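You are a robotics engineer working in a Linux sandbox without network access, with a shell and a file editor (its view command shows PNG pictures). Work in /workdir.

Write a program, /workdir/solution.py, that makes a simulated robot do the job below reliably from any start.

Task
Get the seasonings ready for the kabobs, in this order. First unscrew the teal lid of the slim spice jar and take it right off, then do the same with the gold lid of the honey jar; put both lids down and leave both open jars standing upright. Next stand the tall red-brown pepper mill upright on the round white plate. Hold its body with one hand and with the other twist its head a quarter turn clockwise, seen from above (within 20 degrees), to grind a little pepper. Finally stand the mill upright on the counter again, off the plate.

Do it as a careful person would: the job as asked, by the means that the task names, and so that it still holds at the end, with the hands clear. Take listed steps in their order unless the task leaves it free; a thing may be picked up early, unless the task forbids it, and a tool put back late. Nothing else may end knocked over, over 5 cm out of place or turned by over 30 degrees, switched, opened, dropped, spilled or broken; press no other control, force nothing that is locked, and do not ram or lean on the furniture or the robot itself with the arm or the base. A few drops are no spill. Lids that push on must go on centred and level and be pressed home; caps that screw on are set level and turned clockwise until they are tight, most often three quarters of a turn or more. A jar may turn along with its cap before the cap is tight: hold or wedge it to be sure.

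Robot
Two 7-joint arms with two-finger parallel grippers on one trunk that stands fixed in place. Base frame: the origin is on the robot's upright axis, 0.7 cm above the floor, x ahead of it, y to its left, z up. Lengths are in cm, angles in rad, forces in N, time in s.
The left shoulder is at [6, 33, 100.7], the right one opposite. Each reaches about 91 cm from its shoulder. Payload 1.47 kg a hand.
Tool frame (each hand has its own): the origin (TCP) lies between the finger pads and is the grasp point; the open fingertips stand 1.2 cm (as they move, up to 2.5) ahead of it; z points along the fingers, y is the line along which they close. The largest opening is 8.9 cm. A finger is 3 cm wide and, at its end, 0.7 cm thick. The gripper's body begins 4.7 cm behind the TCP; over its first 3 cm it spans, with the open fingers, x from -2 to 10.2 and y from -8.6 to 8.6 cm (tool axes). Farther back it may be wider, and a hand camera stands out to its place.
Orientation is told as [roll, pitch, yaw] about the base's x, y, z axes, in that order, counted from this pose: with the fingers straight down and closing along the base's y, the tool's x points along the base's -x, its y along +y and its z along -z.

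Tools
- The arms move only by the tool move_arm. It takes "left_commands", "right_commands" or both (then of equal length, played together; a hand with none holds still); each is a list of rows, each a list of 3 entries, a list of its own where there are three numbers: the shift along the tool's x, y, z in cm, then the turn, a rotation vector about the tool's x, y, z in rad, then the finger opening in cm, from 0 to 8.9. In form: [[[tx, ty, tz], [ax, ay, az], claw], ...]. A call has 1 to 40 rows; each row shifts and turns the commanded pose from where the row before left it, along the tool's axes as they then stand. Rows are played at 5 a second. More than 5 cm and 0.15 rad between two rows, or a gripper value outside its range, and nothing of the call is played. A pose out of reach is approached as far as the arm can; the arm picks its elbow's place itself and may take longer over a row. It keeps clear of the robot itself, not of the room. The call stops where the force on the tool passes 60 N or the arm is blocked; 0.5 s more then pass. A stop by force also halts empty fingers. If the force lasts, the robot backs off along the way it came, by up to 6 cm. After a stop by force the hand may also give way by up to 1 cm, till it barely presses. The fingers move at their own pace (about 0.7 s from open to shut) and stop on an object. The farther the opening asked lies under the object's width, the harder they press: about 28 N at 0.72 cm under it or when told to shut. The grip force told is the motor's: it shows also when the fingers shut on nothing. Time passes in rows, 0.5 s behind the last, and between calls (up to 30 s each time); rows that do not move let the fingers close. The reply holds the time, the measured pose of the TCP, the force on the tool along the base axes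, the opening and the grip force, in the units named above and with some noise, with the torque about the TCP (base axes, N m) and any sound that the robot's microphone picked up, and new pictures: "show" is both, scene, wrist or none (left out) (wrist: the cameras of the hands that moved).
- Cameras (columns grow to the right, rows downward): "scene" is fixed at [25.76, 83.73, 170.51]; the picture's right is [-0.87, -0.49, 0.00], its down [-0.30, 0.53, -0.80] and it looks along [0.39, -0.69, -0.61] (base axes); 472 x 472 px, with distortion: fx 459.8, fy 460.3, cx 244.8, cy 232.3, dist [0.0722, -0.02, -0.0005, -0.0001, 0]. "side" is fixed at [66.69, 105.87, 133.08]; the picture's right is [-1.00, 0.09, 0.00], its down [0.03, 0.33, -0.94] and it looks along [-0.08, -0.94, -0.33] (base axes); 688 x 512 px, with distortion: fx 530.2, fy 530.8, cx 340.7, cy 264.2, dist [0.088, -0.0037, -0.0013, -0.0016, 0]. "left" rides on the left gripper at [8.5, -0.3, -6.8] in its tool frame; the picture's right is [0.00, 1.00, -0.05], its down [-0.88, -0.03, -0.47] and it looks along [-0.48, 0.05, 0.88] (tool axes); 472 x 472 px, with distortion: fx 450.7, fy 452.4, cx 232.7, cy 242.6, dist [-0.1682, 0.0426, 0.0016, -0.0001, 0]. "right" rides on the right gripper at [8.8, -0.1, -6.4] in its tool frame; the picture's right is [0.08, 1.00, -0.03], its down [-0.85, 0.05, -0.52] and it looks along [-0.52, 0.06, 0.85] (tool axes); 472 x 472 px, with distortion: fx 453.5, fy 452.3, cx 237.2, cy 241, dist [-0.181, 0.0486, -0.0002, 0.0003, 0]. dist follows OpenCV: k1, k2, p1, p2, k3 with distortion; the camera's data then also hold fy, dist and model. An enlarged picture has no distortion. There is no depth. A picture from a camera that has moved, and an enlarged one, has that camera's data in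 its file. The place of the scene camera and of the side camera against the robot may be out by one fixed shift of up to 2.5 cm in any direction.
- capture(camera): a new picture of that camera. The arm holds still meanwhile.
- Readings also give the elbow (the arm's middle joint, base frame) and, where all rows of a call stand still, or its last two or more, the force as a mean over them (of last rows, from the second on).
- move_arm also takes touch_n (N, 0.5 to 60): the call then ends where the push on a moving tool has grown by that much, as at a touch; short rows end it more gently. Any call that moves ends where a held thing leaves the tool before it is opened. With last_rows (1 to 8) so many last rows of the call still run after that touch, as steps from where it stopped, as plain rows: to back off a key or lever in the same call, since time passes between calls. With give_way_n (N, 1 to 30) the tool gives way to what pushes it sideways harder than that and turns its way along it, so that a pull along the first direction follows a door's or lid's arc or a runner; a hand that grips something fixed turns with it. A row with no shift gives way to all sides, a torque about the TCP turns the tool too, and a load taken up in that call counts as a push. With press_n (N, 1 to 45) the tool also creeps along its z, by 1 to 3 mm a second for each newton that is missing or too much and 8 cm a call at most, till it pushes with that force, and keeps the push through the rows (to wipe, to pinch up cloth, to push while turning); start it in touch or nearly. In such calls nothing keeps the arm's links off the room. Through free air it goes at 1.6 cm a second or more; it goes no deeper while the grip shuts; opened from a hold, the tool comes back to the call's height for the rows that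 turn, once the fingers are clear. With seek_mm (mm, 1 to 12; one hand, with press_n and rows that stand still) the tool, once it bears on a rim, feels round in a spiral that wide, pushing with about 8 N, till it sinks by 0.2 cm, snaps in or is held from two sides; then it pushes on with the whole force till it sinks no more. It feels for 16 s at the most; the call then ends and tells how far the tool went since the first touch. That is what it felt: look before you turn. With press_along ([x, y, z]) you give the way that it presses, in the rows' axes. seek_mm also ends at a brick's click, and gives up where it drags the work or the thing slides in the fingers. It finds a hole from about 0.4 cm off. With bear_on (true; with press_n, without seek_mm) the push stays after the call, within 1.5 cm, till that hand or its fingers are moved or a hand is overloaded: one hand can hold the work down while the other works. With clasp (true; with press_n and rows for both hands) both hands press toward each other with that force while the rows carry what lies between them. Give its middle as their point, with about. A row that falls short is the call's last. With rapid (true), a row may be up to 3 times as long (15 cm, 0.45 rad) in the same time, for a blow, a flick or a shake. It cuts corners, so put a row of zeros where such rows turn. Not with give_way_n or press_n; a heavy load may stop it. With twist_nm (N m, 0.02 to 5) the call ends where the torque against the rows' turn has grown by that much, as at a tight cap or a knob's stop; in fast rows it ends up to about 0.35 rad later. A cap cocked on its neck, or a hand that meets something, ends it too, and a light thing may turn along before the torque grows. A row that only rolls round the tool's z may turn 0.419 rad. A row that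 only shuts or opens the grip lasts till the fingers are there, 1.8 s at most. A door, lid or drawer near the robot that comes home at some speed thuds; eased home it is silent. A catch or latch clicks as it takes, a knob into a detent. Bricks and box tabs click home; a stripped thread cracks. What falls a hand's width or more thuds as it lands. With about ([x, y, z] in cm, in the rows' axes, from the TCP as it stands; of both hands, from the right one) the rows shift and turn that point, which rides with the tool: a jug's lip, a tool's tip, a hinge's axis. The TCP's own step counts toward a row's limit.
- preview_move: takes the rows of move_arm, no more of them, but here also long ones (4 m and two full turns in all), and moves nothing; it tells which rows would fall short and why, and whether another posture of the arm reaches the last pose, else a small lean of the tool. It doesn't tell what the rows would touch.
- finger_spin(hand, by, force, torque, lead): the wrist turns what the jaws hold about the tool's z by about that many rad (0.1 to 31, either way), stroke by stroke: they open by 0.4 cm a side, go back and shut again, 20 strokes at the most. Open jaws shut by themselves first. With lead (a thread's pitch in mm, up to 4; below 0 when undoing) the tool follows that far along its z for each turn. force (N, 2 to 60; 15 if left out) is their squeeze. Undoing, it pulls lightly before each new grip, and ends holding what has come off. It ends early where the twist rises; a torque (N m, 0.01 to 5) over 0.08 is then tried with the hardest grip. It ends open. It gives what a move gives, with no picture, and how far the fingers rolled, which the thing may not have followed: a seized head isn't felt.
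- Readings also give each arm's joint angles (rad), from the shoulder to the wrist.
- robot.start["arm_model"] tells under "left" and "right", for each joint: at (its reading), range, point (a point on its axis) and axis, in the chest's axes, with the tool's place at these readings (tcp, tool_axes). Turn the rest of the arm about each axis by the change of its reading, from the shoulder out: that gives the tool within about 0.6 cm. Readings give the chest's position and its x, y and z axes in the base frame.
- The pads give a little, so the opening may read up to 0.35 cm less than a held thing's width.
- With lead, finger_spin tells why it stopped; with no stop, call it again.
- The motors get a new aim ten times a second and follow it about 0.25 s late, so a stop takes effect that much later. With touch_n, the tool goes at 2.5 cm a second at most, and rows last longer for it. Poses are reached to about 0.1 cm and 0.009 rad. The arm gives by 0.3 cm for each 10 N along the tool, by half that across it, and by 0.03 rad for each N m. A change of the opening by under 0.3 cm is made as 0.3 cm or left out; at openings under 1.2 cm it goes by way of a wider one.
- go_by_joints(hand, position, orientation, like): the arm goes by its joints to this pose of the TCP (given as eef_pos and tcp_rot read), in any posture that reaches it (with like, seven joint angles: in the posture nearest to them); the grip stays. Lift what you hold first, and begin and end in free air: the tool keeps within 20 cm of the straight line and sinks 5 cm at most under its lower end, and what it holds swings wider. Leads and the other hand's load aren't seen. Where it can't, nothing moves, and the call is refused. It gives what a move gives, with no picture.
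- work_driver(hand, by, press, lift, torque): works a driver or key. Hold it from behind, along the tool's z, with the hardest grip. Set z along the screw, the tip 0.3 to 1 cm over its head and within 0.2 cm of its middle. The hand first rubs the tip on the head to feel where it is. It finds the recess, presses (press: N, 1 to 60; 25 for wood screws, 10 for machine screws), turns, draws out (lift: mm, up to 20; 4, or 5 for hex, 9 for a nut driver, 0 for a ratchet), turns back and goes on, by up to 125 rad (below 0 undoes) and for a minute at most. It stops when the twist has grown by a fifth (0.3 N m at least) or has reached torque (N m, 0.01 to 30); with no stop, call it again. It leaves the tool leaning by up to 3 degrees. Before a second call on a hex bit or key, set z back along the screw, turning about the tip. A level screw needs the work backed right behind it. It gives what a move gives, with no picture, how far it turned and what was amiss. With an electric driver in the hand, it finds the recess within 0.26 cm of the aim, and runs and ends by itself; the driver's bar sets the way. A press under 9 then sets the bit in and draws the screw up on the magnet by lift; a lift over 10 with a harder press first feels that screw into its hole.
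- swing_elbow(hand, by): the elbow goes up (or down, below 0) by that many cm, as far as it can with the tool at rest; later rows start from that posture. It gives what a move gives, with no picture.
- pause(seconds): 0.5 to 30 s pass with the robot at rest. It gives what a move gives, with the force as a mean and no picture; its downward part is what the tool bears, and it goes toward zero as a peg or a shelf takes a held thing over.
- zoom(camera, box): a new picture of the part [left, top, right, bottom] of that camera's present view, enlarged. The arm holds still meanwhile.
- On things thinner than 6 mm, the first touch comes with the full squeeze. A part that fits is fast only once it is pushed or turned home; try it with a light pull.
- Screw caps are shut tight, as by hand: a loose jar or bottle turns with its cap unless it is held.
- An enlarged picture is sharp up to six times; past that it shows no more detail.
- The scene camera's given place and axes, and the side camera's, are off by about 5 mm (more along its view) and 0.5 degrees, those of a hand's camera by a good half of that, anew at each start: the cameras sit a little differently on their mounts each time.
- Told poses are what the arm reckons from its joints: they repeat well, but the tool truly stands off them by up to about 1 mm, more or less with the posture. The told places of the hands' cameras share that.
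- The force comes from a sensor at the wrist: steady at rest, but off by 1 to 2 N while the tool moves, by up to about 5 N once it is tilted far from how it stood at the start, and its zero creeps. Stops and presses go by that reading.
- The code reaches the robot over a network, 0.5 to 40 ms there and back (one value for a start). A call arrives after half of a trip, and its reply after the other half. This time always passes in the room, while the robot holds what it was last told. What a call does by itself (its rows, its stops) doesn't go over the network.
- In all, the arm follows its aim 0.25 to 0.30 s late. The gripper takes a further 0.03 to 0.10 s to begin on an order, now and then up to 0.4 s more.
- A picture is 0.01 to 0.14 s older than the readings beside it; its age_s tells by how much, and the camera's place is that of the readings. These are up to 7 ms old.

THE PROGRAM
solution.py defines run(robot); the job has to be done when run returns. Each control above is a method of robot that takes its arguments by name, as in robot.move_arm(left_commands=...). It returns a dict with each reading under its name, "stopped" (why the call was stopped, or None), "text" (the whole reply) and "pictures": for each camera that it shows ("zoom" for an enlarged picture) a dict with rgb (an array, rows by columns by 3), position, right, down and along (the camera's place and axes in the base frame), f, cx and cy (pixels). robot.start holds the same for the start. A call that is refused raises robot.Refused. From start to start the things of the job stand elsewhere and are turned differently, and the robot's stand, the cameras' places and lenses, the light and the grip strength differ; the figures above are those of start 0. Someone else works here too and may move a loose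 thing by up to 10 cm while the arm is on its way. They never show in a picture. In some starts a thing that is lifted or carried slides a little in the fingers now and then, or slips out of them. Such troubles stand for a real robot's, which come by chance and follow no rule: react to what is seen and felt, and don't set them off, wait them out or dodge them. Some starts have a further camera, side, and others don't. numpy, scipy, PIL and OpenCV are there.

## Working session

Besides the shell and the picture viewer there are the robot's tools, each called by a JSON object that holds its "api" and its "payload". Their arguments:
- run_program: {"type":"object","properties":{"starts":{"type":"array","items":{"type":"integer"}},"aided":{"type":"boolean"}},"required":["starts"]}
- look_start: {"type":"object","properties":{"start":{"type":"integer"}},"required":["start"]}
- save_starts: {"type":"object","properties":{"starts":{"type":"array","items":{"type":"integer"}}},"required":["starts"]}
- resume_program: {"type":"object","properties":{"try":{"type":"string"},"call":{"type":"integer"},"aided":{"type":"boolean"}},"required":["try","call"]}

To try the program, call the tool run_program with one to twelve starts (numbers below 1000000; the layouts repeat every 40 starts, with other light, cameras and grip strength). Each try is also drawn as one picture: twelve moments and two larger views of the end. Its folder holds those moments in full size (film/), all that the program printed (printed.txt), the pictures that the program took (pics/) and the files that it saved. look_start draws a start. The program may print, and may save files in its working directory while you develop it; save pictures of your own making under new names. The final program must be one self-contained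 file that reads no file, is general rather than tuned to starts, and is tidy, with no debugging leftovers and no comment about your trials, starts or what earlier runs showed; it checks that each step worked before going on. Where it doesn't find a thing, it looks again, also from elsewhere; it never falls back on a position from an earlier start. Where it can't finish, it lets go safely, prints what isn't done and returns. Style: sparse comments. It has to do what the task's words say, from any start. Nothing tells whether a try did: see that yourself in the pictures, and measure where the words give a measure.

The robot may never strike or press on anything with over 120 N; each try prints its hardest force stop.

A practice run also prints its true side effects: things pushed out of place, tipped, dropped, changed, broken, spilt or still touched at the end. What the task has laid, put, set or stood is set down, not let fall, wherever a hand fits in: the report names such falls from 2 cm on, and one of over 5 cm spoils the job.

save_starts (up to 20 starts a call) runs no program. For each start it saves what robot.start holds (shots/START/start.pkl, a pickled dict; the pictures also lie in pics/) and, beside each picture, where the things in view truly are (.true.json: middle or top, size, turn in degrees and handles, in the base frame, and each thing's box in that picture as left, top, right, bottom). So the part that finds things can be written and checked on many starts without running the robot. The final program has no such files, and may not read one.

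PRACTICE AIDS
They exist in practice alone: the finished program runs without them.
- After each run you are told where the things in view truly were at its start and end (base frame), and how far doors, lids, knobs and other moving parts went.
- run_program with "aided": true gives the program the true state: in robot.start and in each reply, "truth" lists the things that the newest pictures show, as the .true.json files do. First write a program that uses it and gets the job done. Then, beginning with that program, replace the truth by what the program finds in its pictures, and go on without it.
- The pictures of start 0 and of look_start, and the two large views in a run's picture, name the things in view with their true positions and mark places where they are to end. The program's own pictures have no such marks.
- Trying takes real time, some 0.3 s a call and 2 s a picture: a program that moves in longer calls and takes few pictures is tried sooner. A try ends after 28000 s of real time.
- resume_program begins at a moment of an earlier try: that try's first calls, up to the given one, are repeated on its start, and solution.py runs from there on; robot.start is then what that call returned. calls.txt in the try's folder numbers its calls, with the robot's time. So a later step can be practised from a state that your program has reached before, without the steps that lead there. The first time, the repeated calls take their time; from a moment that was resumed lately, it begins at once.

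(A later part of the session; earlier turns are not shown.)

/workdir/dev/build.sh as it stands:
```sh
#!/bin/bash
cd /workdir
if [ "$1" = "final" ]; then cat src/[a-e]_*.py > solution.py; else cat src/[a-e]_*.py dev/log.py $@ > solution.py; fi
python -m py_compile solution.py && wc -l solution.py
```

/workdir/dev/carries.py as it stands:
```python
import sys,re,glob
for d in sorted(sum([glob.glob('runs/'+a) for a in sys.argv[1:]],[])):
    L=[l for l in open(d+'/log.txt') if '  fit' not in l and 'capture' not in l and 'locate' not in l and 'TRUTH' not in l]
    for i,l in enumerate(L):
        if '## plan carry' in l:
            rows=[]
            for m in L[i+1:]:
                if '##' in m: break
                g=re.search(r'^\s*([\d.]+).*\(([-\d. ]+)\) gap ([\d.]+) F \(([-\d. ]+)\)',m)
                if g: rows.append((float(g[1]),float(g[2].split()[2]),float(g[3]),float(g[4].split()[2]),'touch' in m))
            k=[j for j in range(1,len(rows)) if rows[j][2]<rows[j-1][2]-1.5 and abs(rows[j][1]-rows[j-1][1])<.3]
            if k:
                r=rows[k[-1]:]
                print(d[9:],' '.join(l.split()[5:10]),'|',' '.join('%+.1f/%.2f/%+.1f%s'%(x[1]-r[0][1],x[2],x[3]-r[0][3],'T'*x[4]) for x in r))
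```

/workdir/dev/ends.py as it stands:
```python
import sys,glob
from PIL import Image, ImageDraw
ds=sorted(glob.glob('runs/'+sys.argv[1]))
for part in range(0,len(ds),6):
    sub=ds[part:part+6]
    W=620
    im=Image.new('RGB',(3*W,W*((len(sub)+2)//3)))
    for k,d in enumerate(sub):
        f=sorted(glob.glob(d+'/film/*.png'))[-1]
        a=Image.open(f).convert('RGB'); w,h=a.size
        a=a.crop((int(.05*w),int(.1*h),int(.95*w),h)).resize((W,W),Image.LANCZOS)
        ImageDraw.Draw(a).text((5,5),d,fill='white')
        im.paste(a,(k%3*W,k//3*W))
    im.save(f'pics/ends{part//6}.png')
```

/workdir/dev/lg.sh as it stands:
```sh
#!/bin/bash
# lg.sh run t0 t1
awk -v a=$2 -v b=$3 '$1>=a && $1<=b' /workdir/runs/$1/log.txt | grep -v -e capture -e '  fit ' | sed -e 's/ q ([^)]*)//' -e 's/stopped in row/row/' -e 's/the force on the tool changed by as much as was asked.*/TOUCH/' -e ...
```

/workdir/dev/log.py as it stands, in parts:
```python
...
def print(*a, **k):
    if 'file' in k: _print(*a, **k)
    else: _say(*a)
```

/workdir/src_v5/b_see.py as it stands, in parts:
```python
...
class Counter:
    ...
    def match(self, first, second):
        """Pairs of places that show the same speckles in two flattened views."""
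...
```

{"api": "run_program", "payload": {"starts": [3000,3002,3004,3005,3012,3022,3023,3035,3036,3037], "aided": true}}

```text
start 3000: the program ran to its end; ended at 494 s after 271 calls; force stops 0; side effects: none; picture: runs/034_start3000/film.png
truly, at the start (base frame, cm): spice jar middle [60.0, 10.9, 95.7], turned 20.0 degrees; honey jar middle [72.2, -6.0, 95.5], turned 77.0 degrees; pepper mill middle [67.9, -37.8, 100.6], turned 44.0 degrees; side plate middle [66.3, 44.6, 91.7], turned -26.0 degrees; head of the pepper mill middle [67.9, -37.8, 111.8], turned to -0.0 degrees (shut 0.0, open 360.0); long counter top [87.6, -4.3, 90.7], turned 0.0 degrees; lid middle [60.0, 10.9, 100.2], turned 20.0 degrees
truly, at the end (base frame, cm): spice jar middle [60.1, 11.0, 95.7], turned 21.0 degrees; honey jar middle [72.2, -6.2, 95.5], turned 74.0 degrees; pepper mill middle [73.0, 61.6, 100.6], turned 122.0 degrees; side plate middle [66.5, 43.5, 91.7], turned -25.0 degrees; head of the pepper mill middle [73.0, 61.6, 111.8], turned to 90.6 degrees (shut 0.0, open 360.0); long counter top [87.6, -4.3, 90.7], turned 0.0 degrees
truly, parts that move: head of the pepper mill turns from 0 (shut) to 360 (open) degrees: -0 at the start, -0 to 90.6 on the way, 90.6 at the end; kitchen scale tare button slides from 0 (shut) to 2 (open) mm: -0 at the start, -0 to -0 on the way, -0 at the end; baking drawer slides from 0 (shut) to 360 (open) mm: 0 at the start, 0 to 0 on the way, 0 at the end; cutlery drawer slides from 0 (shut) to 360 (open) mm: 55 at the start, 55 to 55 on the way, 55 at the end; pantry drawer slides from 0 (shut) to 360 (open) mm: 0 at the start, 0 to 0 on the way, 0 at the end; foil drawer slides from 0 (shut) to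 360 (open) mm: 69.3 at the start, 69.3 to 69.3 on the way, 69.3 at the end
494 Done.

start 3002: the program ran to its end; ended at 470 s after 259 calls; force stops 0; side effects: none; picture: runs/034_start3002/film.png
truly, at the start (base frame, cm): spice jar middle [67.0, 4.4, 96.3], turned -83.0 degrees; honey jar middle [65.7, -13.1, 96.1], turned 131.0 degrees; pepper mill middle [63.8, -24.5, 101.1], turned 112.0 degrees; side plate middle [64.6, 32.3, 92.3], turned 77.0 degrees; head of the pepper mill middle [63.8, -24.5, 112.4], turned to -0.0 degrees (shut 0.0, open 360.0); long counter top [85.1, -12.1, 91.3], turned -6.0 degrees; lid middle [65.7, -13.1, 100.5], turned 131.0 degrees
truly, at the end (base frame, cm): spice jar middle [66.9, 4.5, 96.3], turned -83.0 degrees; honey jar middle [65.8, -13.1, 96.1], turned 131.0 degrees; pepper mill middle [69.1, 48.4, 101.1], turned 170.0 degrees; side plate middle [66.6, 33.5, 92.3], turned 77.0 degrees; head of the pepper mill middle [69.1, 48.4, 112.4], turned to 89.6 degrees (shut 0.0, open 360.0); long counter top [85.1, -12.1, 91.3], turned -6.0 degrees
truly, parts that move: head of the pepper mill turns from 0 (shut) to 360 (open) degrees: -0 at the start, -0 to 89.6 on the way, 89.6 at the end; kitchen scale tare button slides from 0 (shut) to 2 (open) mm: -0 at the start, -0 to -0 on the way, -0 at the end; baking drawer slides from 0 (shut) to 360 (open) mm: 0 at the start, 0 to 0 on the way, 0 at the end; cutlery drawer slides from 0 (shut) to 360 (open) mm: 0 at the start, 0 to 0 on the way, 0 at the end; pantry drawer slides from 0 (shut) to 360 (open) mm: 0 at the start, 0 to 0 on the way, 0 at the end; foil drawer slides from 0 (shut) to 360 (open) mm: 0 at the start, 0 to 0 on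 the way, 0 at the end
452 Setback: the plate's floor was not felt
470 Done.

start 3004: the program ran to its end; ended at 528 s after 282 calls; force stops 0; side effects: none; picture: runs/034_start3004/film.png
truly, at the start (base frame, cm): spice jar middle [68.7, 13.4, 96.2], turned 21.0 degrees; honey jar middle [68.2, -2.3, 96.0], turned -167.0 degrees; pepper mill middle [56.0, -27.6, 101.0], turned -55.0 degrees; side plate middle [67.2, 44.9, 92.2], turned 118.0 degrees; head of the pepper mill middle [56.0, -27.6, 112.3], turned to -0.0 degrees (shut 0.0, open 360.0); long counter top [86.1, -8.4, 91.2], turned -2.0 degrees; lid middle [68.2, -2.3, 100.4], turned -167.0 degrees
truly, at the end (base frame, cm): spice jar middle [68.6, 13.1, 96.2], turned 30.0 degrees; honey jar middle [68.1, -2.6, 96.0], turned -169.0 degrees; pepper mill middle [74.1, 61.2, 101.0], turned 16.0 degrees; side plate middle [67.5, 44.4, 92.2], turned 117.0 degrees; head of the pepper mill middle [74.1, 61.2, 112.3], turned to 89.6 degrees (shut 0.0, open 360.0); long counter top [86.1, -8.4, 91.2], turned -2.0 degrees
truly, parts that move: head of the pepper mill turns from 0 (shut) to 360 (open) degrees: -0 at the start, -0 to 89.6 on the way, 89.6 at the end; kitchen scale tare button slides from 0 (shut) to 2 (open) mm: -0 at the start, -0 to -0 on the way, -0 at the end; cutlery drawer slides from 0 (shut) to 360 (open) mm: 0 at the start, 0 to 0 on the way, 0 at the end; baking drawer slides from 0 (shut) to 360 (open) mm: 0 at the start, 0 to 0 on the way, 0 at the end; foil drawer slides from 0 (shut) to 360 (open) mm: 0 at the start, 0 to 0 on the way, 0 at the end; pantry drawer slides from 0 (shut) to 360 (open) mm: 0 at the start, 0 to 0 on the way,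 0 at the end
528 Done.

start 3005: the program ran to its end; ended at 539 s after 299 calls; force stops 0; side effects: none; picture: runs/034_start3005/film.png
truly, at the start (base frame, cm): spice jar middle [53.7, 17.5, 96.3], turned -109.0 degrees; honey jar middle [70.5, 9.7, 96.1], turned 9.0 degrees; pepper mill middle [57.2, 5.4, 101.1], turned 57.0 degrees; side plate middle [58.7, 36.1, 92.3], turned -87.0 degrees; head of the pepper mill middle [57.2, 5.4, 112.4], turned to -0.0 degrees (shut 0.0, open 360.0); long counter top [84.9, 7.4, 91.3], turned 7.0 degrees; lid middle [53.7, 17.5, 100.7], turned -109.0 degrees
truly, at the end (base frame, cm): spice jar middle [53.6, 17.4, 96.3], turned -110.0 degrees; honey jar middle [70.7, 9.8, 96.1], turned 10.0 degrees; pepper mill middle [58.6, 7.2, 101.1], turned 56.0 degrees; side plate middle [55.5, 44.9, 92.3], turned -87.0 degrees; head of the pepper mill middle [58.6, 7.2, 112.4], turned to 89.5 degrees (shut 0.0, open 360.0); long counter top [84.9, 7.4, 91.3], turned 7.0 degrees; lid middle [62.4, 55.9, 92.2], turned -159.0 degrees
truly, parts that move: head of the pepper mill turns from 0 (shut) to 360 (open) degrees: -0 at the start, -0 to 89.5 on the way, 89.5 at the end; kitchen scale tare button slides from 0 (shut) to 2 (open) mm: -0 at the start, -0 to -0 on the way, -0 at the end; baking drawer slides from 0 (shut) to 360 (open) mm: 0 at the start, 0 to 0 on the way, 0 at the end; cutlery drawer slides from 0 (shut) to 360 (open) mm: 0 at the start, 0 to 0 on the way, 0 at the end; pantry drawer slides from 0 (shut) to 360 (open) mm: 0 at the start, 0 to 0 on the way, 0 at the end; foil drawer slides from 0 (shut) to 360 (open) mm: 0 at the start, 0 to 0 on the way, 0 at the end
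539 Done.

start 3012: the program ran to its end; ended at 504 s after 278 calls; force stops 0; side effects: none; picture: runs/034_start3012/film.png
truly, at the start (base frame, cm): spice jar middle [59.6, 5.2, 95.9], turned 32.0 degrees; honey jar middle [65.7, -1.3, 95.7], turned 158.0 degrees; pepper mill middle [71.0, -25.8, 100.7], turned -94.0 degrees; side plate middle [70.3, 26.9, 91.8], turned -110.0 degrees; head of the pepper mill middle [71.0, -25.8, 112.0], turned to 0.0 degrees (shut 0.0, open 360.0); long counter top [87.9, -15.3, 90.9], turned -6.0 degrees; lid middle [59.6, 5.2, 100.3], turned 32.0 degrees; lid middle [65.7, -1.3, 100.1], turned 158.0 degrees
truly, at the end (base frame, cm): spice jar middle [59.7, 5.2, 95.9], turned 44.0 degrees; honey jar middle [66.1, -1.6, 95.7], turned 156.0 degrees; pepper mill middle [69.5, 44.3, 100.7], turned -39.0 degrees; side plate middle [70.6, 26.8, 91.8], turned -109.0 degrees; head of the pepper mill middle [69.5, 44.3, 112.0], turned to 89.9 degrees (shut 0.0, open 360.0); long counter top [87.9, -15.3, 90.9], turned -6.0 degrees; lid middle [63.5, -41.6, 91.8], turned -35.0 degrees
truly, parts that move: head of the pepper mill turns from 0 (shut) to 360 (open) degrees: 0 at the start, 0 to 89.9 on the way, 89.9 at the end; kitchen scale tare button slides from 0 (shut) to 2 (open) mm: -0 at the start, -0 to -0 on the way, -0 at the end; baking drawer slides from 0 (shut) to 360 (open) mm: 0 at the start, 0 to 0 on the way, 0 at the end; cutlery drawer slides from 0 (shut) to 360 (open) mm: 0 at the start, 0 to 0 on the way, 0 at the end; pantry drawer slides from 0 (shut) to 360 (open) mm: 0 at the start, 0 to 0 on the way, 0 at the end; foil drawer slides from 0 (shut) to 360 (open) mm: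 0 at the start, 0 to 0 on the way, 0 at the end
504 Done.

start 3022: the program ran to its end; ended at 424 s after 234 calls; force stops 0; side effects: none; picture: runs/034_start3022/film.png
truly, at the start (base frame, cm): spice jar middle [50.3, -44.6, 97.3], turned -16.0 degrees; honey jar middle [40.3, -38.4, 97.1], turned 81.0 degrees; pepper mill middle [43.0, -55.9, 102.2], turned 118.0 degrees; side plate middle [70.8, -12.4, 93.3], turned -37.0 degrees; head of the pepper mill middle [43.0, -55.9, 113.5], turned to -0.0 degrees (shut 0.0, open 360.0); long counter top [61.5, -60.0, 92.3], turned -44.0 degrees; lid middle [40.3, -38.4, 101.6], turned 81.0 degrees; lid middle [50.3, -44.6, 101.8], turned -16.0 degrees
truly, at the end (base frame, cm): spice jar middle [50.3, -44.6, 97.3], turned -17.0 degrees; honey jar middle [40.3, -38.4, 97.1], turned 81.0 degrees; pepper mill middle [87.1, -6.6, 102.2], turned 167.0 degrees; side plate middle [71.0, -12.8, 93.3], turned -38.0 degrees; head of the pepper mill middle [87.1, -6.6, 113.5], turned to 89.4 degrees (shut 0.0, open 360.0); long counter top [61.5, -60.0, 92.3], turned -44.0 degrees; mixing bowl middle [57.7, -69.3, 98.1], turned -44.0 degrees; raw kabob mix middle [57.7, -69.3, 94.9]; lid middle [54.8, -30.9, 93.0], turned 26.0 degrees; zucchini strip middle [68.8, -47.0, 93.5], turned 38.0 degrees; raw beef kabob middle [39.3, -83.3, 94.0]; zucchini strip middle [71.3, -52.8, 93.6], turned 43.0 degrees
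truly, parts that move: head of the pepper mill turns from 0 (shut) to 360 (open) degrees: -0 at the start, -0 to 89.4 on the way, 89.4 at the end; baking drawer slides from 0 (shut) to 360 (open) mm: 0 at the start, 0 to 0 on the way, 0 at the end; cutlery drawer slides from 0 (shut) to 360 (open) mm: 0 at the start, 0 to 0 on the way, 0 at the end; foil drawer slides from 0 (shut) to 360 (open) mm: 0 at the start, 0 to 0 on the way, 0 at the end
424 Done.

start 3023: the program ran to its end; ended at 621 s after 353 calls; force stops 0; side effects: none; picture: runs/034_start3023/film.png
truly, at the start (base frame, cm): spice jar middle [74.6, 8.3, 96.5], turned -170.0 degrees; honey jar middle [64.4, 3.7, 96.3], turned 88.0 degrees; pepper mill middle [65.6, -9.5, 101.4], turned 104.0 degrees; side plate middle [66.6, 39.5, 92.5], turned 59.0 degrees; head of the pepper mill middle [65.6, -9.5, 112.7], turned to -0.0 degrees (shut 0.0, open 360.0); long counter top [88.2, 0.2, 91.5], turned 1.0 degrees
truly, at the end (base frame, cm): spice jar middle [74.3, 8.3, 96.5], turned -164.0 degrees; honey jar middle [64.6, 3.6, 96.3], turned 85.0 degrees; pepper mill middle [71.3, 68.4, 101.4], turned 164.0 degrees; side plate middle [64.3, 35.3, 92.5], turned 64.0 degrees; head of the pepper mill middle [71.3, 68.4, 112.7], turned to 89.7 degrees (shut 0.0, open 360.0); long counter top [88.2, 0.2, 91.5], turned 1.0 degrees
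truly, parts that move: head of the pepper mill turns from 0 (shut) to 360 (open) degrees: -0 at the start, -0.1 to 89.7 on the way, 89.7 at the end; kitchen scale tare button slides from 0 (shut) to 2 (open) mm: -0 at the start, -0 to -0 on the way, -0 at the end; baking drawer slides from 0 (shut) to 360 (open) mm: 0 at the start, 0 to 0 on the way, 0 at the end; pantry drawer slides from 0 (shut) to 360 (open) mm: 0 at the start, 0 to 0 on the way, 0 at the end; cutlery drawer slides from 0 (shut) to 360 (open) mm: 0 at the start, 0 to 0 on the way, 0 at the end; foil drawer slides from 0 (shut) to 360 (open) mm: 66.8 at the start, 66.8 to 66.8 on the way, 66.8 at the end
328 Setback: the plate is not where it was
621 Done.

start 3035: the program ran to its end; ended at 448 s after 247 calls; force stops 0; side effects: none; picture: runs/034_start3035/film.png
truly, at the start (base frame, cm): spice jar middle [65.8, 22.1, 96.7], turned 5.0 degrees; honey jar middle [60.7, 2.6, 96.5], turned -167.0 degrees; pepper mill middle [70.8, -8.9, 101.5], turned 115.0 degrees; side plate middle [64.2, 43.1, 92.7], turned 76.0 degrees; head of the pepper mill middle [70.8, -8.9, 112.8], turned to -0.0 degrees (shut 0.0, open 360.0); long counter top [88.5, 0.4, 91.7], turned 0.0 degrees; lid middle [60.7, 2.6, 101.0], turned -167.0 degrees
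truly, at the end (base frame, cm): spice jar middle [65.3, 19.5, 96.7], turned 3.0 degrees; honey jar middle [60.8, 2.6, 96.5], turned -168.0 degrees; pepper mill middle [66.6, 49.6, 101.5], turned 162.0 degrees; side plate middle [64.2, 33.8, 92.7], turned 76.0 degrees; head of the pepper mill middle [66.6, 49.6, 112.8], turned to 89.8 degrees (shut 0.0, open 360.0); long counter top [88.5, 0.4, 91.7], turned 0.0 degrees
truly, parts that move: head of the pepper mill turns from 0 (shut) to 360 (open) degrees: -0 at the start, -0 to 89.8 on the way, 89.8 at the end; kitchen scale tare button slides from 0 (shut) to 2 (open) mm: -0 at the start, -0 to -0 on the way, -0 at the end; baking drawer slides from 0 (shut) to 360 (open) mm: 0 at the start, 0 to 0 on the way, 0 at the end; cutlery drawer slides from 0 (shut) to 360 (open) mm: 56.1 at the start, 56.1 to 56.1 on the way, 56.1 at the end
265 Setback: the plate is not where it was
448 Done.

start 3036: the program ran to its end; ended at 492 s after 273 calls; force stops 0; side effects: none; picture: runs/034_start3036/film.png
truly, at the start (base frame, cm): spice jar middle [64.2, 28.2, 96.8], turned -146.0 degrees; honey jar middle [68.7, 14.5, 96.6], turned -149.0 degrees; pepper mill middle [61.6, -31.5, 101.7], turned 23.0 degrees; side plate middle [59.8, 43.9, 92.8], turned 28.0 degrees; head of the pepper mill middle [61.6, -31.5, 112.9], turned to -0.0 degrees (shut 0.0, open 360.0); long counter top [85.2, 6.0, 91.8], turned 5.0 degrees; lid middle [64.2, 28.2, 101.3], turned -146.0 degrees; lid middle [68.7, 14.5, 101.1], turned -149.0 degrees
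truly, at the end (base frame, cm): spice jar middle [64.2, 28.0, 96.8], turned -135.0 degrees; honey jar middle [68.8, 14.4, 96.6], turned -145.0 degrees; pepper mill middle [58.4, 61.3, 101.7], turned 97.0 degrees; side plate middle [60.0, 43.4, 92.8], turned 29.0 degrees; head of the pepper mill middle [58.4, 61.3, 112.9], turned to 86.4 degrees (shut 0.0, open 360.0); long counter top [85.2, 6.0, 91.8], turned 5.0 degrees
truly, parts that move: head of the pepper mill turns from 0 (shut) to 360 (open) degrees: -0 at the start, -0 to 86.4 on the way, 86.4 at the end; kitchen scale tare button slides from 0 (shut) to 2 (open) mm: -0 at the start, -0 to -0 on the way, -0 at the end; cutlery drawer slides from 0 (shut) to 360 (open) mm: 31.7 at the start, 31.7 to 31.7 on the way, 31.7 at the end; baking drawer slides from 0 (shut) to 360 (open) mm: 0 at the start, 0 to 0 on the way, 0 at the end; pantry drawer slides from 0 (shut) to 360 (open) mm: 0 at the start, 0 to 0 on the way, 0 at the end
492 Done.

start 3037: the program ran to its end; ended at 471 s after 248 calls; force stops 0; side effects: none; picture: runs/034_start3037/film.png
truly, at the start (base frame, cm): spice jar middle [59.1, 29.0, 95.7], turned 136.0 degrees; honey jar middle [53.9, 16.0, 95.5], turned -144.0 degrees; pepper mill middle [63.4, -5.1, 100.5], turned -45.0 degrees; side plate middle [60.7, 57.1, 91.7], turned 19.0 degrees; head of the pepper mill middle [63.4, -5.1, 111.8], turned to -0.0 degrees (shut 0.0, open 360.0); long counter top [86.2, 6.4, 90.7], turned 5.0 degrees; lid middle [53.9, 16.0, 99.9], turned -144.0 degrees; lid middle [59.1, 29.0, 100.1], turned 136.0 degrees
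truly, at the end (base frame, cm): spice jar middle [59.1, 28.9, 95.7], turned 146.0 degrees; honey jar middle [53.9, 16.0, 95.5], turned -143.0 degrees; pepper mill middle [67.7, 72.6, 100.5], turned 12.0 degrees; side plate middle [60.8, 57.1, 91.7], turned 19.0 degrees; head of the pepper mill middle [67.7, 72.6, 111.8], turned to 89.2 degrees (shut 0.0, open 360.0); long counter top [86.2, 6.4, 90.7], turned 5.0 degrees
truly, parts that move: head of the pepper mill turns from 0 (shut) to 360 (open) degrees: -0 at the start, -0.1 to 89.2 on the way, 89.2 at the end; kitchen scale tare button slides from 0 (shut) to 2 (open) mm: -0 at the start, -0 to -0 on the way, -0 at the end; baking drawer slides from 0 (shut) to 360 (open) mm: 0 at the start, 0 to 0 on the way, 0 at the end; cutlery drawer slides from 0 (shut) to 360 (open) mm: 60.1 at the start, 60.1 to 60.1 on the way, 60.1 at the end; foil drawer slides from 0 (shut) to 360 (open) mm: 32.3 at the start, 32.3 to 32.3 on the way, 32.3 at the end
471 Done.
```

```bash
cd /workdir && dev/build.sh final; grep -H -e "out of reach" -e "other arm" -e REFUSED -e sound -e heard runs/03[34]*/log.txt | sed -e 's/gap.* q / q /' | cut -c1-300; python3 dev/posture.py '034*'
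```

```text
1555 solution.py
runs/033_start2033/log.txt:  87.8 #51 r move 7  (49.35 2.45 126.32 36.39 44.28)  q (-2.1 -0.7 1.4 0.5 -1.7 -1.6 2.9)  right hand out of reach, approached as far as the arm can: row 4 (row 4: the arm is stretched; short by 1.1 cm and 0.052 rad)
runs/034_start3004/log.txt:  93.8 #51 l move 7  (49.37 -4.30 126.06 -38.42 42.27)  q (0.4 0.6 1.1 0.6 2.2 -1.4 -2.8)  left hand out of reach, approached as far as the arm can: row 4 (row 4: the arm is stretched; short by 1.5 cm and 0.087 rad)
runs/034_start3022/log.txt:   5.3 #3 l move 2  (31.65 -5.18 128.32 180.00 90.00)  q (1.0 0.5 0.1 0.4 -0.0 2.3 -2.2)  left hand out of reach, approached as far as the arm can: row 2 (row 2: the arm is stretched; short by 1.7 cm and 0.0 rad)
runs/034_start3023/log.txt: 576.8 #326 l move 7  (53.63 9.13 127.18 -26.96 44.79)  q (3.1 -0.5 -1.8 0.8 2.3 -1.4 -2.8)  left hand out of reach, approached as far as the arm can: row 4 (row 4: joint 1 at its end (1 is at the shoulder); short by 0.7 cm and 0.035 rad)
runs/034_start3023/log.txt: 578.4 #328 l move 16  (59.12 20.10 127.14 -14.05 44.91)  q (3.1 -0.7 -1.5 0.5 1.7 -1.6 -2.8)  left hand out of reach, approached as far as the arm can: row 3 (row 3: joint 1 at its end (1 is at the shoulder); short by 1.2 cm and 0.017 rad)
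turner True
-0.55 -0.15 3 median 0.4 p90 0.5 max 0.5  >2.6: 0
-0.15 0.15 15 median 0.3 p90 0.4 max 0.4  >2.6: 0
0.15 0.55 5 median 0.3 p90 0.5 max 0.6  >2.6: 0
turner False
-1 -0.55 5 median 1.3 p90 2.5 max 3.1  >2.6: 1
-0.55 -0.15 19 median 1.3 p90 1.7 max 1.9  >2.6: 0
-0.15 0.15 53 median 0.8 p90 1.7 max 2.7  >2.6: 1
0.15 0.55 22 median 0.6 p90 1.5 max 2.6  >2.6: 0
0.55 1 2 median 0.8 p90 0.8 max 0.8  >2.6: 0
-0.7 3.1 False runs/034_start3023/log.txt 523.5 l
0.0 2.7 False runs/034_start3036/log.txt 4.5 l
```

```bash
cd /workdir && cat > dev/releases.py <<'E'
import re,glob,sys,numpy as np
pat=re.compile(r'^\s*([\d.]+) #(\d+) ([lr]) (move|go_b) (\d+) (.*?)\(([-\d. ]+)\) gap ([\d.]+) F \(([-\d. ]+)\)')
for f in sorted(sum((glob.glob('runs/%s/log.txt'%a) for a in sys.argv[1:]),[])):
    z=None; plan=''; last={}; took={}; out=[]; fmax=(0,''); 
    for line in open(f):
        if 'locate' in line: z=float(line.split(' z ')[-1])
        if '## plan' in line: plan=' '.join(line.split()[3:7])
        m=pat.match(line)
        if not m: continue
        h=m[3]; p=np.array(m[7].split(),float); g=float(m[8]); F=np.linalg.norm(np.array(m[9].split(),float))
        if F>fmax[0] and not plan.startswith('slide'): fmax=(round(F),plan+' #'+m[2])
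        if h in last and m[5]=='1':
            if g<last[h][0]-.8: took[h]=p[2]
            elif g>last[h][0]+.8 and last[h][1]:
                out.append('L%.1f'%(p[2]-z-np.interp(last[h][0],[0,4,6,8.9],[2.5,2.35,2.05,1.2])) if plan.startswith('unscrew') else '%s%+.1f'%(plan.split()[2][0],p[2]-took[h]))
        last[h]=(g,'as much as was asked' in line)
    print(f.split('/')[1],' '.join(out),'| max F',fmax)
E
python3 dev/releases.py '030*' '033*' '034*'; export OMP_NUM_THREADS=1; python3 dev/ends.py '034_*'
```

```text
030_start2020 s+0.0 L0.1 h-0.0 L7.6 s+0.0 p+0.2 h+0.0 p+0.6 p+3.4 p-0.6 | max F (7, 'unscrew c9 honey jar #128')
030_start2024 s+0.0 L0.1 L0.1 p+0.6 p-0.6 s+0.5 | max F (8, 'unscrew c3 honey jar #126')
033_start1007 s-0.1 L10.0 L0.1 h+0.0 L9.5 L0.3 h-0.0 s+0.0 p+0.6 p+1.2 | max F (9, 'unscrew c5 honey jar #169')
033_start2033 s-0.0 L8.8 L0.0 h+0.0 L8.9 L0.1 p+0.6 p-0.6 s+0.0 l+0.0 h+0.0 | max F (8, 'unscrew c9 honey jar #168')
034_start3000 s+0.0 L0.0 h+0.0 L0.1 s+0.0 h+0.0 p+0.6 p-0.6 | max F (9, 'grind c4 pepper mill #230')
034_start3002 s+0.0 L0.4 s+0.0 p+0.0 L0.1 p+0.6 p-0.6 | max F (7, 'unscrew c2 spice jar #67')
034_start3004 s+0.0 L-0.0 h+0.0 L0.1 p+0.5 p-0.5 h-0.0 s+0.0 | max F (6, 'unscrew c3 honey jar #121')
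034_start3005 s+0.0 L-0.0 p+0.0 h-0.1 L0.3 s+0.0 h-0.0 p+0.6 p-0.6 | max F (7, 'unscrew c1 honey jar #146')
034_start3012 s+0.0 L0.1 h+0.0 L0.1 s-0.0 h+0.0 p+0.6 p-0.6 | max F (10, 'unscrew c0 honey jar #143')
034_start3022 s-0.0 L0.1 s-0.0 L0.2 p+0.6 p-0.6 | max F (10, 'unscrew c1 honey jar #130')
034_start3023 p+0.0 s+0.0 L0.2 s-0.0 h+0.1 L0.3 p+3.1 p-0.0 p+3.2 p-0.7 h+0.0 | max F (7, 'unscrew c1 honey jar #158')
034_start3035 L0.1 L0.5 s+0.0 p+0.6 p-0.6 s-0.0 | max F (8, 'unscrew c3 honey jar #99')
034_start3036 s-0.0 L0.1 h+0.0 L0.1 p+0.7 p-0.7 s-0.0 h+0.0 | max F (8, 'carry c16 honey jar #260')
034_start3037 p-0.0 s-0.0 L0.1 L0.1 p+0.6 p-0.6 s+0.0 | max F (7, 'unscrew c43 honey jar #135')
```

```bash
cd /workdir && cat src/[a-e]_*.py | diff - solution.py && echo final-build && awk 'length>120' solution.py | wc -l && (python3 -m pyflakes solution.py 2>&1 | head) ; grep -n -E "truth|open\(|pickle|start [0-9]|trial" solution.py; grep -n "#" solution.py; rm -rf src_v6; cp -r src src_v6; md5sum solution.py
```

```text
final-build
0
python3.13: No module named pyflakes
75:# ---------------------------------------------------------------- seeing
365:                # A straight edge agrees in one direction only, speckles in all.
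402:# ---------------------------------------------------------------- arms
596:# ---------------------------------------------------------------- planning
1061:# ---------------------------------------------------------------- the job
1100:    # Getting about
1154:    # Looking
1258:    # Handling
1319:        # A touch before passing over something tells how low the load hangs by then.
1443:    # The order of work
a55a6ab4f8f80d2edebea8148083cf0b  solution.py
```

```bash
cd /workdir && awk '/## plan/{on=($0 ~ /carry c[0-9]* pepper/)} on' runs/034_start3023/log.txt | grep -v -e capture -e ' fit ' | sed -e 's/ q ([^)]*)//' -e 's/stopped in row/row/' -e 's/the force on the tool changed by as much as was asked.*/TOUCH/' | awk '$1>330 && $1<500' | grep -E "plan|gap [3-5]\.|locate pepper" | cut -c1-160
```

```text
 361.6 ## plan carry c38 pepper mill right h16.3 p25 0 (66.2 -37.6) (64.2 27.4) cpu 3
 370.7    locate pepper mill True (66.19 -37.65) ERR (-0.01 -0.05) z 91.53
 375.0    locate pepper mill True (66.13 -37.70) ERR (-0.07 -0.10) z 91.54
 377.4    locate pepper mill True (66.16 -37.79) ERR (-0.04 -0.19) z 91.54
 381.4 #219 r move 1  (65.88 -37.59 107.86 -4.28 25.20) gap 4.37 F (0.0 0.1 0.0) T (0.01 0.00 0.02)  
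 383.5 #220 r move 5  (65.90 -37.69 112.20 -4.61 25.03) gap 4.44 F (0.1 0.1 -2.9) T (-0.01 0.00 -0.01)  
 385.2 #221 r move 5  (71.85 -27.59 112.07 5.06 24.68) gap 4.44 F (0.1 -0.5 -3.3) T (0.03 -0.05 0.06)  
 387.9 #222 r move 40 {'touch_n': 3} (71.81 -27.54 110.16 4.89 24.51) gap 4.44 F (0.1 -0.1 -0.2) T (0.07 -0.06 0.05) row 11 (right hand): TOUCH
 389.6 #223 r move 5  (71.91 -27.52 114.49 4.87 25.20) gap 4.44 F (0.1 -0.3 -3.1) T (0.01 -0.05 0.03)  
 395.6 #224 r move 27  (64.06 27.10 114.38 45.89 25.37) gap 4.44 F (0.3 -0.4 -2.9) T (0.01 -0.01 0.05)  
 399.7 #225 r move 40 {'touch_n': 3} (63.93 27.09 110.81 45.99 25.43) gap 4.44 F (0.2 0.0 -1.8) T (0.06 -0.05 0.01) row 18 (right hand): TOUCH
 404.3    locate pepper mill True (62.30 25.11) ERR (0.00 0.01) z 91.54
 411.9    locate pepper mill True (62.26 25.07) ERR (-0.04 -0.03) z 91.54
 411.9 ## plan carry c12 pepper mill right h11.5 p14 0 (62.3 25.1) (64.2 27.4) cpu 0
 420.6    locate pepper mill True (62.37 25.14) ERR (0.07 0.04) z 91.54
 422.7    locate pepper mill True (62.48 25.15) ERR (0.18 0.05) z 91.54
 426.5 #241 r move 1  (62.07 24.88 103.67 45.88 14.08) gap 3.89 F (0.4 -0.1 0.3) T (0.04 -0.05 0.04)  
 427.9 #242 r move 4  (62.16 24.91 107.34 45.84 13.79) gap 3.89 F (0.3 -0.4 -2.8) T (-0.01 0.02 0.06)  
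 428.8 #243 r move 1  (63.92 27.12 107.33 45.84 14.02) gap 3.89 F (-0.3 -0.5 -3.0) T (-0.01 0.00 0.02)  
 433.0 #244 r move 40 {'touch_n': 3} (63.97 27.16 103.66 46.34 14.03) gap 3.89 F (0.7 -0.2 -0.4) T (0.04 0.04 0.07) row 18 (right hand): TOUCH
 438.5    locate pepper mill True (64.24 27.35) ERR (0.04 -0.05) z 91.54
 473.0 ## plan carry c3 pepper mill left h11.5 p14 0 (64.3 27.3) (63.6 52.4) cpu 1
 483.8    locate pepper mill True (64.46 27.22) ERR (0.26 -0.08) z 91.54
 485.9    locate pepper mill True (64.43 27.22) ERR (0.23 -0.08) z 91.54
 489.7 #275 l move 1  (64.09 27.28 103.67 -5.83 13.57) gap 4.00 F (0.4 -0.4 0.0) T (0.04 -0.03 0.06)  
 491.1 #276 l move 4  (64.11 27.26 107.36 -5.81 14.25) gap 4.12 F (0.6 0.2 -2.8) T (0.01 -0.01 -0.04)  
 494.0 #277 l move 12  (63.29 52.41 107.37 18.95 14.03) gap 4.12 F (0.5 0.3 -2.7) T (-0.02 -0.01 -0.02)  
 495.5 #278 l move 40 {'touch_n': 3} (63.27 52.35 106.72 19.01 14.03) gap 4.12 F (0.5 0.5 -3.4) T (0.00 -0.09 -0.04) row 5 (left hand): TOUCH
```

```bash
cd /workdir && dev/lg.sh 034_start3023 489 545 200; echo; cat dev/slips.py
```

```text
 489.7 #275 l 1  (64.09 27.28 103.67 -5.83 13.57) gap 4.00 F (0.4 -0.4 0.0) T (0.04 -0.03 0.06)  
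 491.1 #276 l 4  (64.11 27.26 107.36 -5.81 14.25) gap 4.12 F (0.6 0.2 -2.8) T (0.01 -0.01 -0.04)  
 494.0 #277 l 12  (63.29 52.41 107.37 18.95 14.03) gap 4.12 F (0.5 0.3 -2.7) T (-0.02 -0.01 -0.02)  
 495.5 #278 l 40 touch3 (63.27 52.35 106.72 19.01 14.03) gap 4.12 F (0.5 0.5 -3.4) T (0.00 -0.09 -0.04) row 5 (left hand): TOUCH
 496.7 #279 l 1  (63.25 52.34 106.84 19.01 14.03) gap 7.15 F (0.4 0.4 -0.1) T (-0.01 -0.06 -0.04)  
 499.2 #280 l 9  (49.48 47.55 126.18 18.88 13.91) gap 7.15 F (0.6 0.6 -0.3) T (-0.02 -0.06 -0.05)  
 501.6 #281 l 9  (52.20 48.60 128.03 18.96 46.91) gap 8.83 F (1.1 0.0 -0.1) T (0.02 0.08 0.04)  
 501.6    locate pepper mill True (63.64 52.54) ERR (0.24 0.04) z 91.54
 501.6 ## plan carry c14 honey jar left h4.6 p25 0 (62.0 -9.6) (64.5 3.6) cpu 0
 504.9 #283 l 12  (62.87 12.40 128.05 -19.80 47.31) gap 8.83 F (0.6 -0.7 0.0) T (0.10 0.04 0.04)  
 504.9    locate spice jar True (74.38 8.26) ERR (0.08 -0.04) z 91.54
 507.2 #285 l 8  (52.18 28.51 127.88 -5.96 47.03) gap 8.83 F (0.8 -0.3 0.0) T (0.05 0.03 0.03)  
 507.2    locate plate False (64.15 27.35)  z 91.54
 509.6 #287 l 7  (42.27 29.51 127.75 -5.19 33.28) gap 8.83 F (0.8 0.0 0.3) T (0.02 0.06 0.00)  
 509.6    locate plate False (64.15 27.35)  z 91.54
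 512.3 #289 l 8  (59.90 36.01 128.72 3.05 59.00) gap 8.83 F (0.7 -0.3 0.1) T (0.05 0.06 0.04)  
 512.3    locate plate True (63.65 48.44) ERR (0.05 0.04) z 91.54
 514.5 #291 l 5  (59.56 43.11 128.66 10.63 58.89) gap 8.83 F (0.6 -0.3 0.2) T (0.06 0.07 0.03)  
 514.5    locate plate True (63.69 48.46) ERR (0.09 0.06) z 91.54
 518.0 #293 r 12  (52.05 -25.20 127.24 9.28 47.03) gap 8.88 F (0.0 -0.1 0.1) T (0.00 0.02 0.00)  
 518.0    locate lid of the spice jar True (64.07 -23.44)  z 91.54
 518.0 ## plan carry c4 pepper mill left h11.5 p14 0 (63.6 52.5) (71.5 68.5) cpu 1
 521.4 #295 r 10  (43.28 -54.58 127.71 -29.99 52.01) gap 8.88 F (0.3 0.0 -0.1) T (0.00 0.01 -0.03)  
 523.5 #296 l 7  (43.14 54.48 127.53 30.24 52.18) gap 8.83 F (0.9 0.2 0.1) T (-0.01 0.08 0.03)  
 526.4 #297 l 11  (49.61 47.73 114.64 19.01 13.91) gap 7.43 F (0.9 0.4 0.2) T (-0.02 0.02 -0.01)  
 526.4    locate pepper mill True (63.52 52.52) ERR (0.12 0.02) z 91.54
 528.4 #299 l 7  (56.81 50.20 105.39 18.61 14.20) gap 7.43 F (0.7 0.1 -0.2) T (0.01 -0.05 0.02)  
 528.4    locate pepper mill True (63.48 52.48) ERR (0.08 -0.02) z 91.54
 530.6 #301 l 5  (63.30 52.49 103.78 18.50 13.68) gap 7.43 F (0.8 0.2 0.3) T (-0.02 0.01 0.03)  
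 531.7 #302 l 1  (63.30 52.47 103.76 18.59 13.68) gap 3.91 F (0.6 0.2 1.1) T (-0.09 -0.01 0.00)  
 533.1 #303 l 4  (63.28 52.42 107.38 18.64 13.91) gap 3.91 F (1.0 0.3 -2.8) T (-0.01 -0.02 -0.01)  
 536.0 #304 l 8  (71.29 68.29 107.47 28.36 14.20) gap 3.91 F (0.8 0.6 -3.2) T (-0.01 -0.04 -0.02)  
 540.7 #305 l 40 touch3 (71.28 68.33 103.16 28.36 14.20) gap 3.91 F (0.7 0.6 -1.7) T (0.03 -0.02 -0.02) row 21 (left hand): TOUCH
 542.5 #306 l 1  (71.28 68.31 103.06 28.36 14.20) gap 6.88 F (0.7 0.4 0.2) T (-0.02 0.00 0.00)  

import subprocess,sys,re
out=subprocess.run(['python','dev/carries.py']+sys.argv[1:],capture_output=True,text=True).stdout
n=0;last=None;k=0
for l in out.split('\n'):
    g=re.search(r'([+-][\d.]+)/([\d.]+)/[+-][\d.]+T',l)
    if not g: continue
    s=l.split()[0]; k=k+1 if s==last else 1; last=s
    n+=1; z=float(g[1])
    if min(abs(z),abs(z-.6),abs(z+.6) )>0.25 or ('mill' not in l and abs(z)>0.25): print(k,l[:150])
print(n,'carries')
```

```bash
cd /workdir && cat > dev/touches.py <<'E'
import re,glob,sys,numpy as np
pat=re.compile(r'^\s*([\d.]+) #(\d+) ([lr]) (move|go_b) (\d+) (.*?)\(([-\d. ]+)\) gap ([\d.]+) F \(([-\d. ]+)\) T \(([-\d. ]+)\)')
for f in sorted(sum((glob.glob('runs/%s/log.txt'%a) for a in sys.argv[1:]),[])):
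    plan=''; hist={'l':[],'r':[]}; took=None; pend=None
    for line in open(f):
        if pend and 'locate' in line and 'True' in line and pend[1] in line:
            xy=np.array(re.search(r'True \(([-\d. ]+)\)',line)[1].split(),float); d=xy-pend[2][:2]; a=np.radians(pend[2][3])
            print(pend[0],'found %+.1f %+.1f'%(d@[np.cos(a),np.sin(a)],d@[-np.sin(a),np.cos(a)])); pend=None
        if '## plan' in line: plan=line.split()[3:10]
        m=pat.match(line)
        if not m or not plan or plan[0]!='carry': continue
        h=m[3]; p=np.array(m[7].split(),float); g=float(m[8]); F=np.array(m[9].split(),float)
        if len(p)!=5: continue
        H=hist[h]
        if H and m[5]=='1' and g<H[-1][1]-.8: took=(p[2],H[-1][2][2],g)
        if 'as much as was asked' in line and took:
            if pend: print(pend[0])
            pend=('%s #%s %s %s dz %+.2f  hang %+.1f  rest %+.1f  down %.1f dgap %+.2f'%(f.split('/')[1],m[2],plan[2],' '.join(plan[5:7]),p[2]-took[0],H[-1][2][2]-took[1],F[2]-took[1],H[-1][0][2]-p[2],g-took[2]),plan[2],p)
        H.append((p,g,F))
E
python3 dev/touches.py '02[1-8]*' '03*' > /tmp/t.txt; wc -l /tmp/t.txt; awk '{for(i=1;i<=NF;i++){if($i=="rest")r=$(i+1); if($i=="dz")d=$(i+1); if($i=="found")f=$(i+1)} if(r<-0.9||d>0.85||d<-0.85||f>1.2||f<-0.6) print; f=0}' /tmp/t.txt; awk '{for(i=1;i<=NF;i++){if($i=="rest")r=$(i+1); if($i=="hang")h=$(i+1)} n[$3]++; s[$3]+=h; s2[$3]+=h*h; t[$3]+=r; t2[$3]+=r*r} END{for(k in n) print k,n[k],"hang",s[k]/n[k],sqrt(s2[k]/n[k]-(s[k]/n[k])^2),"rest",t[k]/n[k],sqrt(t2[k]/n[k]-(t[k]/n[k])^2)}' /tmp/t.txt
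```

```text
214 /tmp/t.txt
021_start113 #161 honey h4.6 p25 dz +0.03  hang -3.6  rest -2.4  down 1.2 dgap +0.00 found +0.3 -0.0
021_start113 #263 pepper h16.3 p25 dz +0.61  hang -3.4  rest -1.3  down 3.7 dgap +0.00 found +0.4 -0.0
021_start113 #323 honey h4.6 p25 dz +0.01  hang -4.0  rest -2.7  down 1.4 dgap +0.00 found +0.4 +0.1
021_start114 #144 honey h6.6 p50 dz -0.02  hang -4.0  rest -1.9  down 1.3 dgap +0.00 found +0.6 -0.1
021_start116 #136 honey h6.8 p68 dz +0.01  hang -3.8  rest -2.0  down 1.4 dgap +0.00 found +0.2 +0.0
021_start116 #351 honey h4.6 p25 dz +0.01  hang -3.5  rest -1.8  down 1.2 dgap +0.00 found +0.5 -0.0
021_start119 #167 honey h4.6 p25 dz +0.00  hang -2.8  rest -1.4  down 1.4 dgap +0.00 found +0.4 -0.1
022_start120 #102 honey h4.6 p25 dz -0.01  hang -5.5  rest -3.7  down 1.4 dgap +0.00 found +0.5 -0.1
022_start120 #179 honey h4.6 p25 dz +0.03  hang -4.2  rest -2.5  down 1.4 dgap +0.00 found +0.3 -0.2
022_start122 #120 pepper h11.5 p14 dz +0.01  hang -2.7  rest -2.0  down 1.4 dgap +0.00 found +0.2 -0.1
022_start122 #196 pepper h11.5 p14 dz +0.00  hang -3.6  rest -1.4  down 4.2 dgap +0.00
022_start122 #199 pepper h11.5 p14 dz +0.65  hang -3.3  rest -1.3  down 3.6 dgap +0.00 found +0.3 -0.0
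022_start124 #107 honey h4.6 p25 dz +0.02  hang -4.4  rest -3.2  down 1.4 dgap +0.00 found +0.4 -0.1
022_start124 #240 honey h4.6 p25 dz +0.00  hang -3.4  rest -1.9  down 1.4 dgap +0.00 found +0.7 +0.1
022_start125 #123 honey h6.8 p68 dz +0.03  hang -4.2  rest -1.9  down 1.2 dgap +0.00 found +0.4 +0.0
022_start125 #213 honey h4.6 p25 dz +0.02  hang -3.5  rest -1.9  down 1.3 dgap +0.00 found +0.4 -0.1
022_start125 #235 pepper h16.3 p25 dz +0.71  hang -3.3  rest -1.3  down 3.9 dgap +0.00 found +0.3 +0.0
022_start129 #170 pepper h21.5 p68 dz -0.01  hang -3.1  rest -2.3  down 4.3 dgap +0.00
022_start129 #173 pepper h21.5 p68 dz +0.52  hang -2.3  rest -1.8  down 3.8 dgap +0.00 found +0.1 -0.2
022_start142 #174 pepper h21.4 p50 dz -0.13  hang -3.3  rest -1.9  down 4.4 dgap +0.00
022_start142 #177 pepper h21.4 p50 dz +0.43  hang -3.6  rest -2.1  down 3.8 dgap +0.00 found +0.2 +0.0
022_start142 #208 pepper h11.5 p14 dz -0.58  hang -3.2  rest -1.4  down 4.2 dgap +0.00 found +0.3 +0.1
022_start153 #104 honey h4.6 p25 dz +0.00  hang -3.8  rest -2.9  down 1.3 dgap +0.00 found +0.5 -0.2
022_start153 #247 honey h4.6 p25 dz +0.00  hang -3.7  rest -2.5  down 1.3 dgap +0.00 found +0.2 -0.0
022_start154 #87 honey h4.6 p25 dz +1.38  hang +2.7  rest +0.6  down 0.0 dgap -0.03 found +0.3 -0.1
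022_start154 #149 honey h4.6 p25 dz +0.01  hang -3.5  rest -1.8  down 1.2 dgap +0.00 found +0.4 -0.0
022_start154 #178 pepper h11.5 p14 dz +0.05  hang -3.4  rest -2.7  down 4.3 dgap -0.08
022_start154 #181 pepper h11.5 p14 dz +0.63  hang -3.6  rest -1.9  down 3.8 dgap -0.08 found +0.4 -0.0
022_start154 #216 pepper h11.5 p14 dz -0.52  hang -3.1  rest -2.4  down 4.2 dgap -0.08 found +0.0 -0.2
022_start156 #105 honey h6.8 p68 dz +0.00  hang -3.7  rest -2.4  down 1.3 dgap +0.00 found +0.4 -0.2
022_start156 #256 honey h4.6 p25 dz +0.04  hang -3.3  rest -1.5  down 1.3 dgap +0.00 found +0.6 -0.3
022_start159 #122 honey h4.6 p25 dz +0.01  hang -5.0  rest -2.8  down 1.4 dgap +0.00 found +0.4 +0.0
025_start1007 #108 honey h4.6 p25 dz -0.01  hang -3.1  rest -2.5  down 1.3 dgap +0.00 found +0.5 +0.1
025_start1007 #168 honey h4.6 p25 dz -0.01  hang -3.3  rest -1.7  down 1.3 dgap +0.00 found +0.5 +0.1
025_start1020 #48 spice h4.6 p25 dz -0.02  hang -3.4  rest -2.6  down 1.3 dgap +0.00 found +0.5 +0.0
025_start1020 #109 honey h4.6 p25 dz +0.01  hang -4.5  rest -2.9  down 1.3 dgap +0.00 found +0.4 -0.1
025_start1020 #168 spice h6.8 p68 dz -0.03  hang -4.2  rest -2.7  down 1.4 dgap +0.00 found +0.4 -0.0
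025_start1020 #252 honey h4.6 p25 dz +0.01  hang -4.3  rest -2.8  down 1.3 dgap +0.00 found +0.5 +0.1
030_start2020 #222 honey h6.6 p50 dz +0.00  hang -3.0  rest -2.2  down 4.3 dgap +0.00 found +0.6 -0.0
030_start2020 #270 pepper h11.5 p14 dz +3.41  hang -2.3  rest -0.6  down 0.3 dgap +0.18 found +0.1 -0.4
031_start1007 #137 honey h4.6 p25 dz +0.00  hang -3.5  rest -2.2  down 1.4 dgap +0.00 found +0.6 +0.0
031_start1007 #252 honey h4.6 p25 dz +0.01  hang -3.3  rest -1.2  down 1.3 dgap -0.04 found +0.6 +0.1
031_start2020 #48 spice h4.6 p25 dz +1.36  hang +2.9  rest +1.2  down -0.0 dgap +0.00 found +0.9 +0.1
031_start2020 #223 spice h6.8 p68 dz +4.33  hang +1.3  rest +0.3  down 0.0 dgap -0.87 found +0.5 -0.1
033_start1007 #137 honey h4.6 p25 dz +0.02  hang -3.3  rest -3.0  down 1.3 dgap +0.00 found +0.5 +0.1
033_start1007 #239 honey h4.6 p25 dz -0.02  hang -3.1  rest -2.0  down 1.4 dgap +0.00 found +0.6 +0.1
033_start1007 #321 pepper h11.5 p14 dz +1.21  hang -2.3  rest +0.1  down 2.3 dgap +0.12 found +0.2 -0.0
033_start2033 #137 honey h4.6 p25 dz +0.02  hang -3.4  rest -3.3  down 1.3 dgap +0.00 found +0.4 -0.1
033_start2033 #338 honey h4.6 p25 dz +0.00  hang -3.0  rest -2.1  down 1.3 dgap +0.00 found +0.6 +0.1
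034_start3000 #44 spice h4.6 p25 dz +0.03  hang -3.1  rest -2.3  down 1.3 dgap +0.00 found +0.6 -0.0
034_start3000 #101 honey h4.6 p25 dz +0.01  hang -5.0  rest -3.8  down 1.3 dgap +0.00 found +0.5 -0.1
034_start3000 #161 spice h4.6 p25 dz +0.02  hang -2.8  rest -2.4  down 1.3 dgap +0.00 found +0.7 -0.1
034_start3000 #178 honey h4.6 p25 dz +0.02  hang -4.8  rest -3.0  down 1.2 dgap +0.00 found +0.4 -0.2
034_start3004 #104 honey h4.6 p25 dz +0.00  hang -3.8  rest -3.0  down 1.2 dgap +0.00 found +0.5 -0.4
034_start3004 #234 honey h4.6 p25 dz -0.03  hang -3.0  rest -2.8  down 1.3 dgap +0.00 found +0.5 -0.1
034_start3005 #125 honey h4.6 p25 dz -0.09  hang -3.3  rest -2.2  down 1.3 dgap +0.00 found +0.5 -0.1
034_start3005 #204 honey h4.6 p25 dz -0.03  hang -2.6  rest -1.3  down 1.4 dgap +0.00 found +0.6 -0.1
034_start3012 #110 honey h4.6 p25 dz -0.02  hang -4.1  rest -2.0  down 1.4 dgap +0.00 found +0.4 -0.1
034_start3012 #186 honey h4.6 p25 dz +0.02  hang -4.4  rest -3.3  down 1.2 dgap +0.00 found +0.3 +0.1
034_start3012 #217 pepper h16.3 p25 dz +0.00  hang -3.4  rest -1.6  down 4.3 dgap +0.00
034_start3012 #220 pepper h16.3 p25 dz +0.59  hang -3.6  rest -1.6  down 3.7 dgap +0.00 found +0.4 +0.1
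034_start3012 #253 pepper h11.5 p14 dz -0.58  hang -3.8  rest -2.4  down 4.2 dgap +0.00 found +0.3 -0.0
034_start3022 #172 pepper h21.4 p50 dz +0.00  hang -2.8  rest -2.0  down 4.4 dgap +0.00
034_start3022 #175 pepper h21.4 p50 dz +0.55  hang -2.7  rest -2.4  down 3.7 dgap +0.00 found +0.4 -0.1
034_start3023 #44 pepper h11.5 p14 dz +0.02  hang -3.0  rest -2.1  down 1.3 dgap +0.00 found +0.2 -0.0
034_start3023 #134 honey h4.6 p25 dz +0.05  hang -5.0  rest -2.9  down 1.2 dgap -0.04 found +0.4 +0.0
034_start3023 #222 pepper h16.3 p25 dz +2.30  hang -3.4  rest -0.3  down 1.9 dgap +0.07
034_start3023 #225 pepper h16.3 p25 dz +2.95  hang -3.0  rest -1.9  down 3.6 dgap +0.07 found -2.6 -0.2
034_start3023 #278 pepper h11.5 p14 dz +3.05  hang -2.5  rest -3.2  down 0.7 dgap +0.12 found +0.4 +0.1
034_start3023 #305 pepper h11.5 p14 dz -0.60  hang -3.5  rest -2.0  down 4.3 dgap +0.00 found +0.1 -0.1
034_start3023 #323 honey h4.6 p25 dz +0.00  hang -4.5  rest -2.4  down 1.2 dgap +0.00 found +0.6 +0.2
034_start3036 #105 honey h6.8 p68 dz +0.01  hang -4.5  rest -2.2  down 1.2 dgap +0.00 found +0.4 -0.2
034_start3036 #261 honey h4.6 p25 dz +0.05  hang -4.6  rest -1.9  down 1.2 dgap +0.00 found +0.5 -0.2
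034_start3037 #212 pepper h11.5 p14 dz -0.56  hang -3.7  rest -1.4  down 4.1 dgap +0.00 found +0.2 -0.1
lid 4 hang -0.35 0.05 rest 0.15 0.15
pepper 101 hang -2.52574 0.585409 rest -0.461386 0.890986
spice 64 hang -1.31719 0.966882 rest -0.05 0.739721
honey 45 hang -3.62222 1.18432 rest -2.18 0.901258
```

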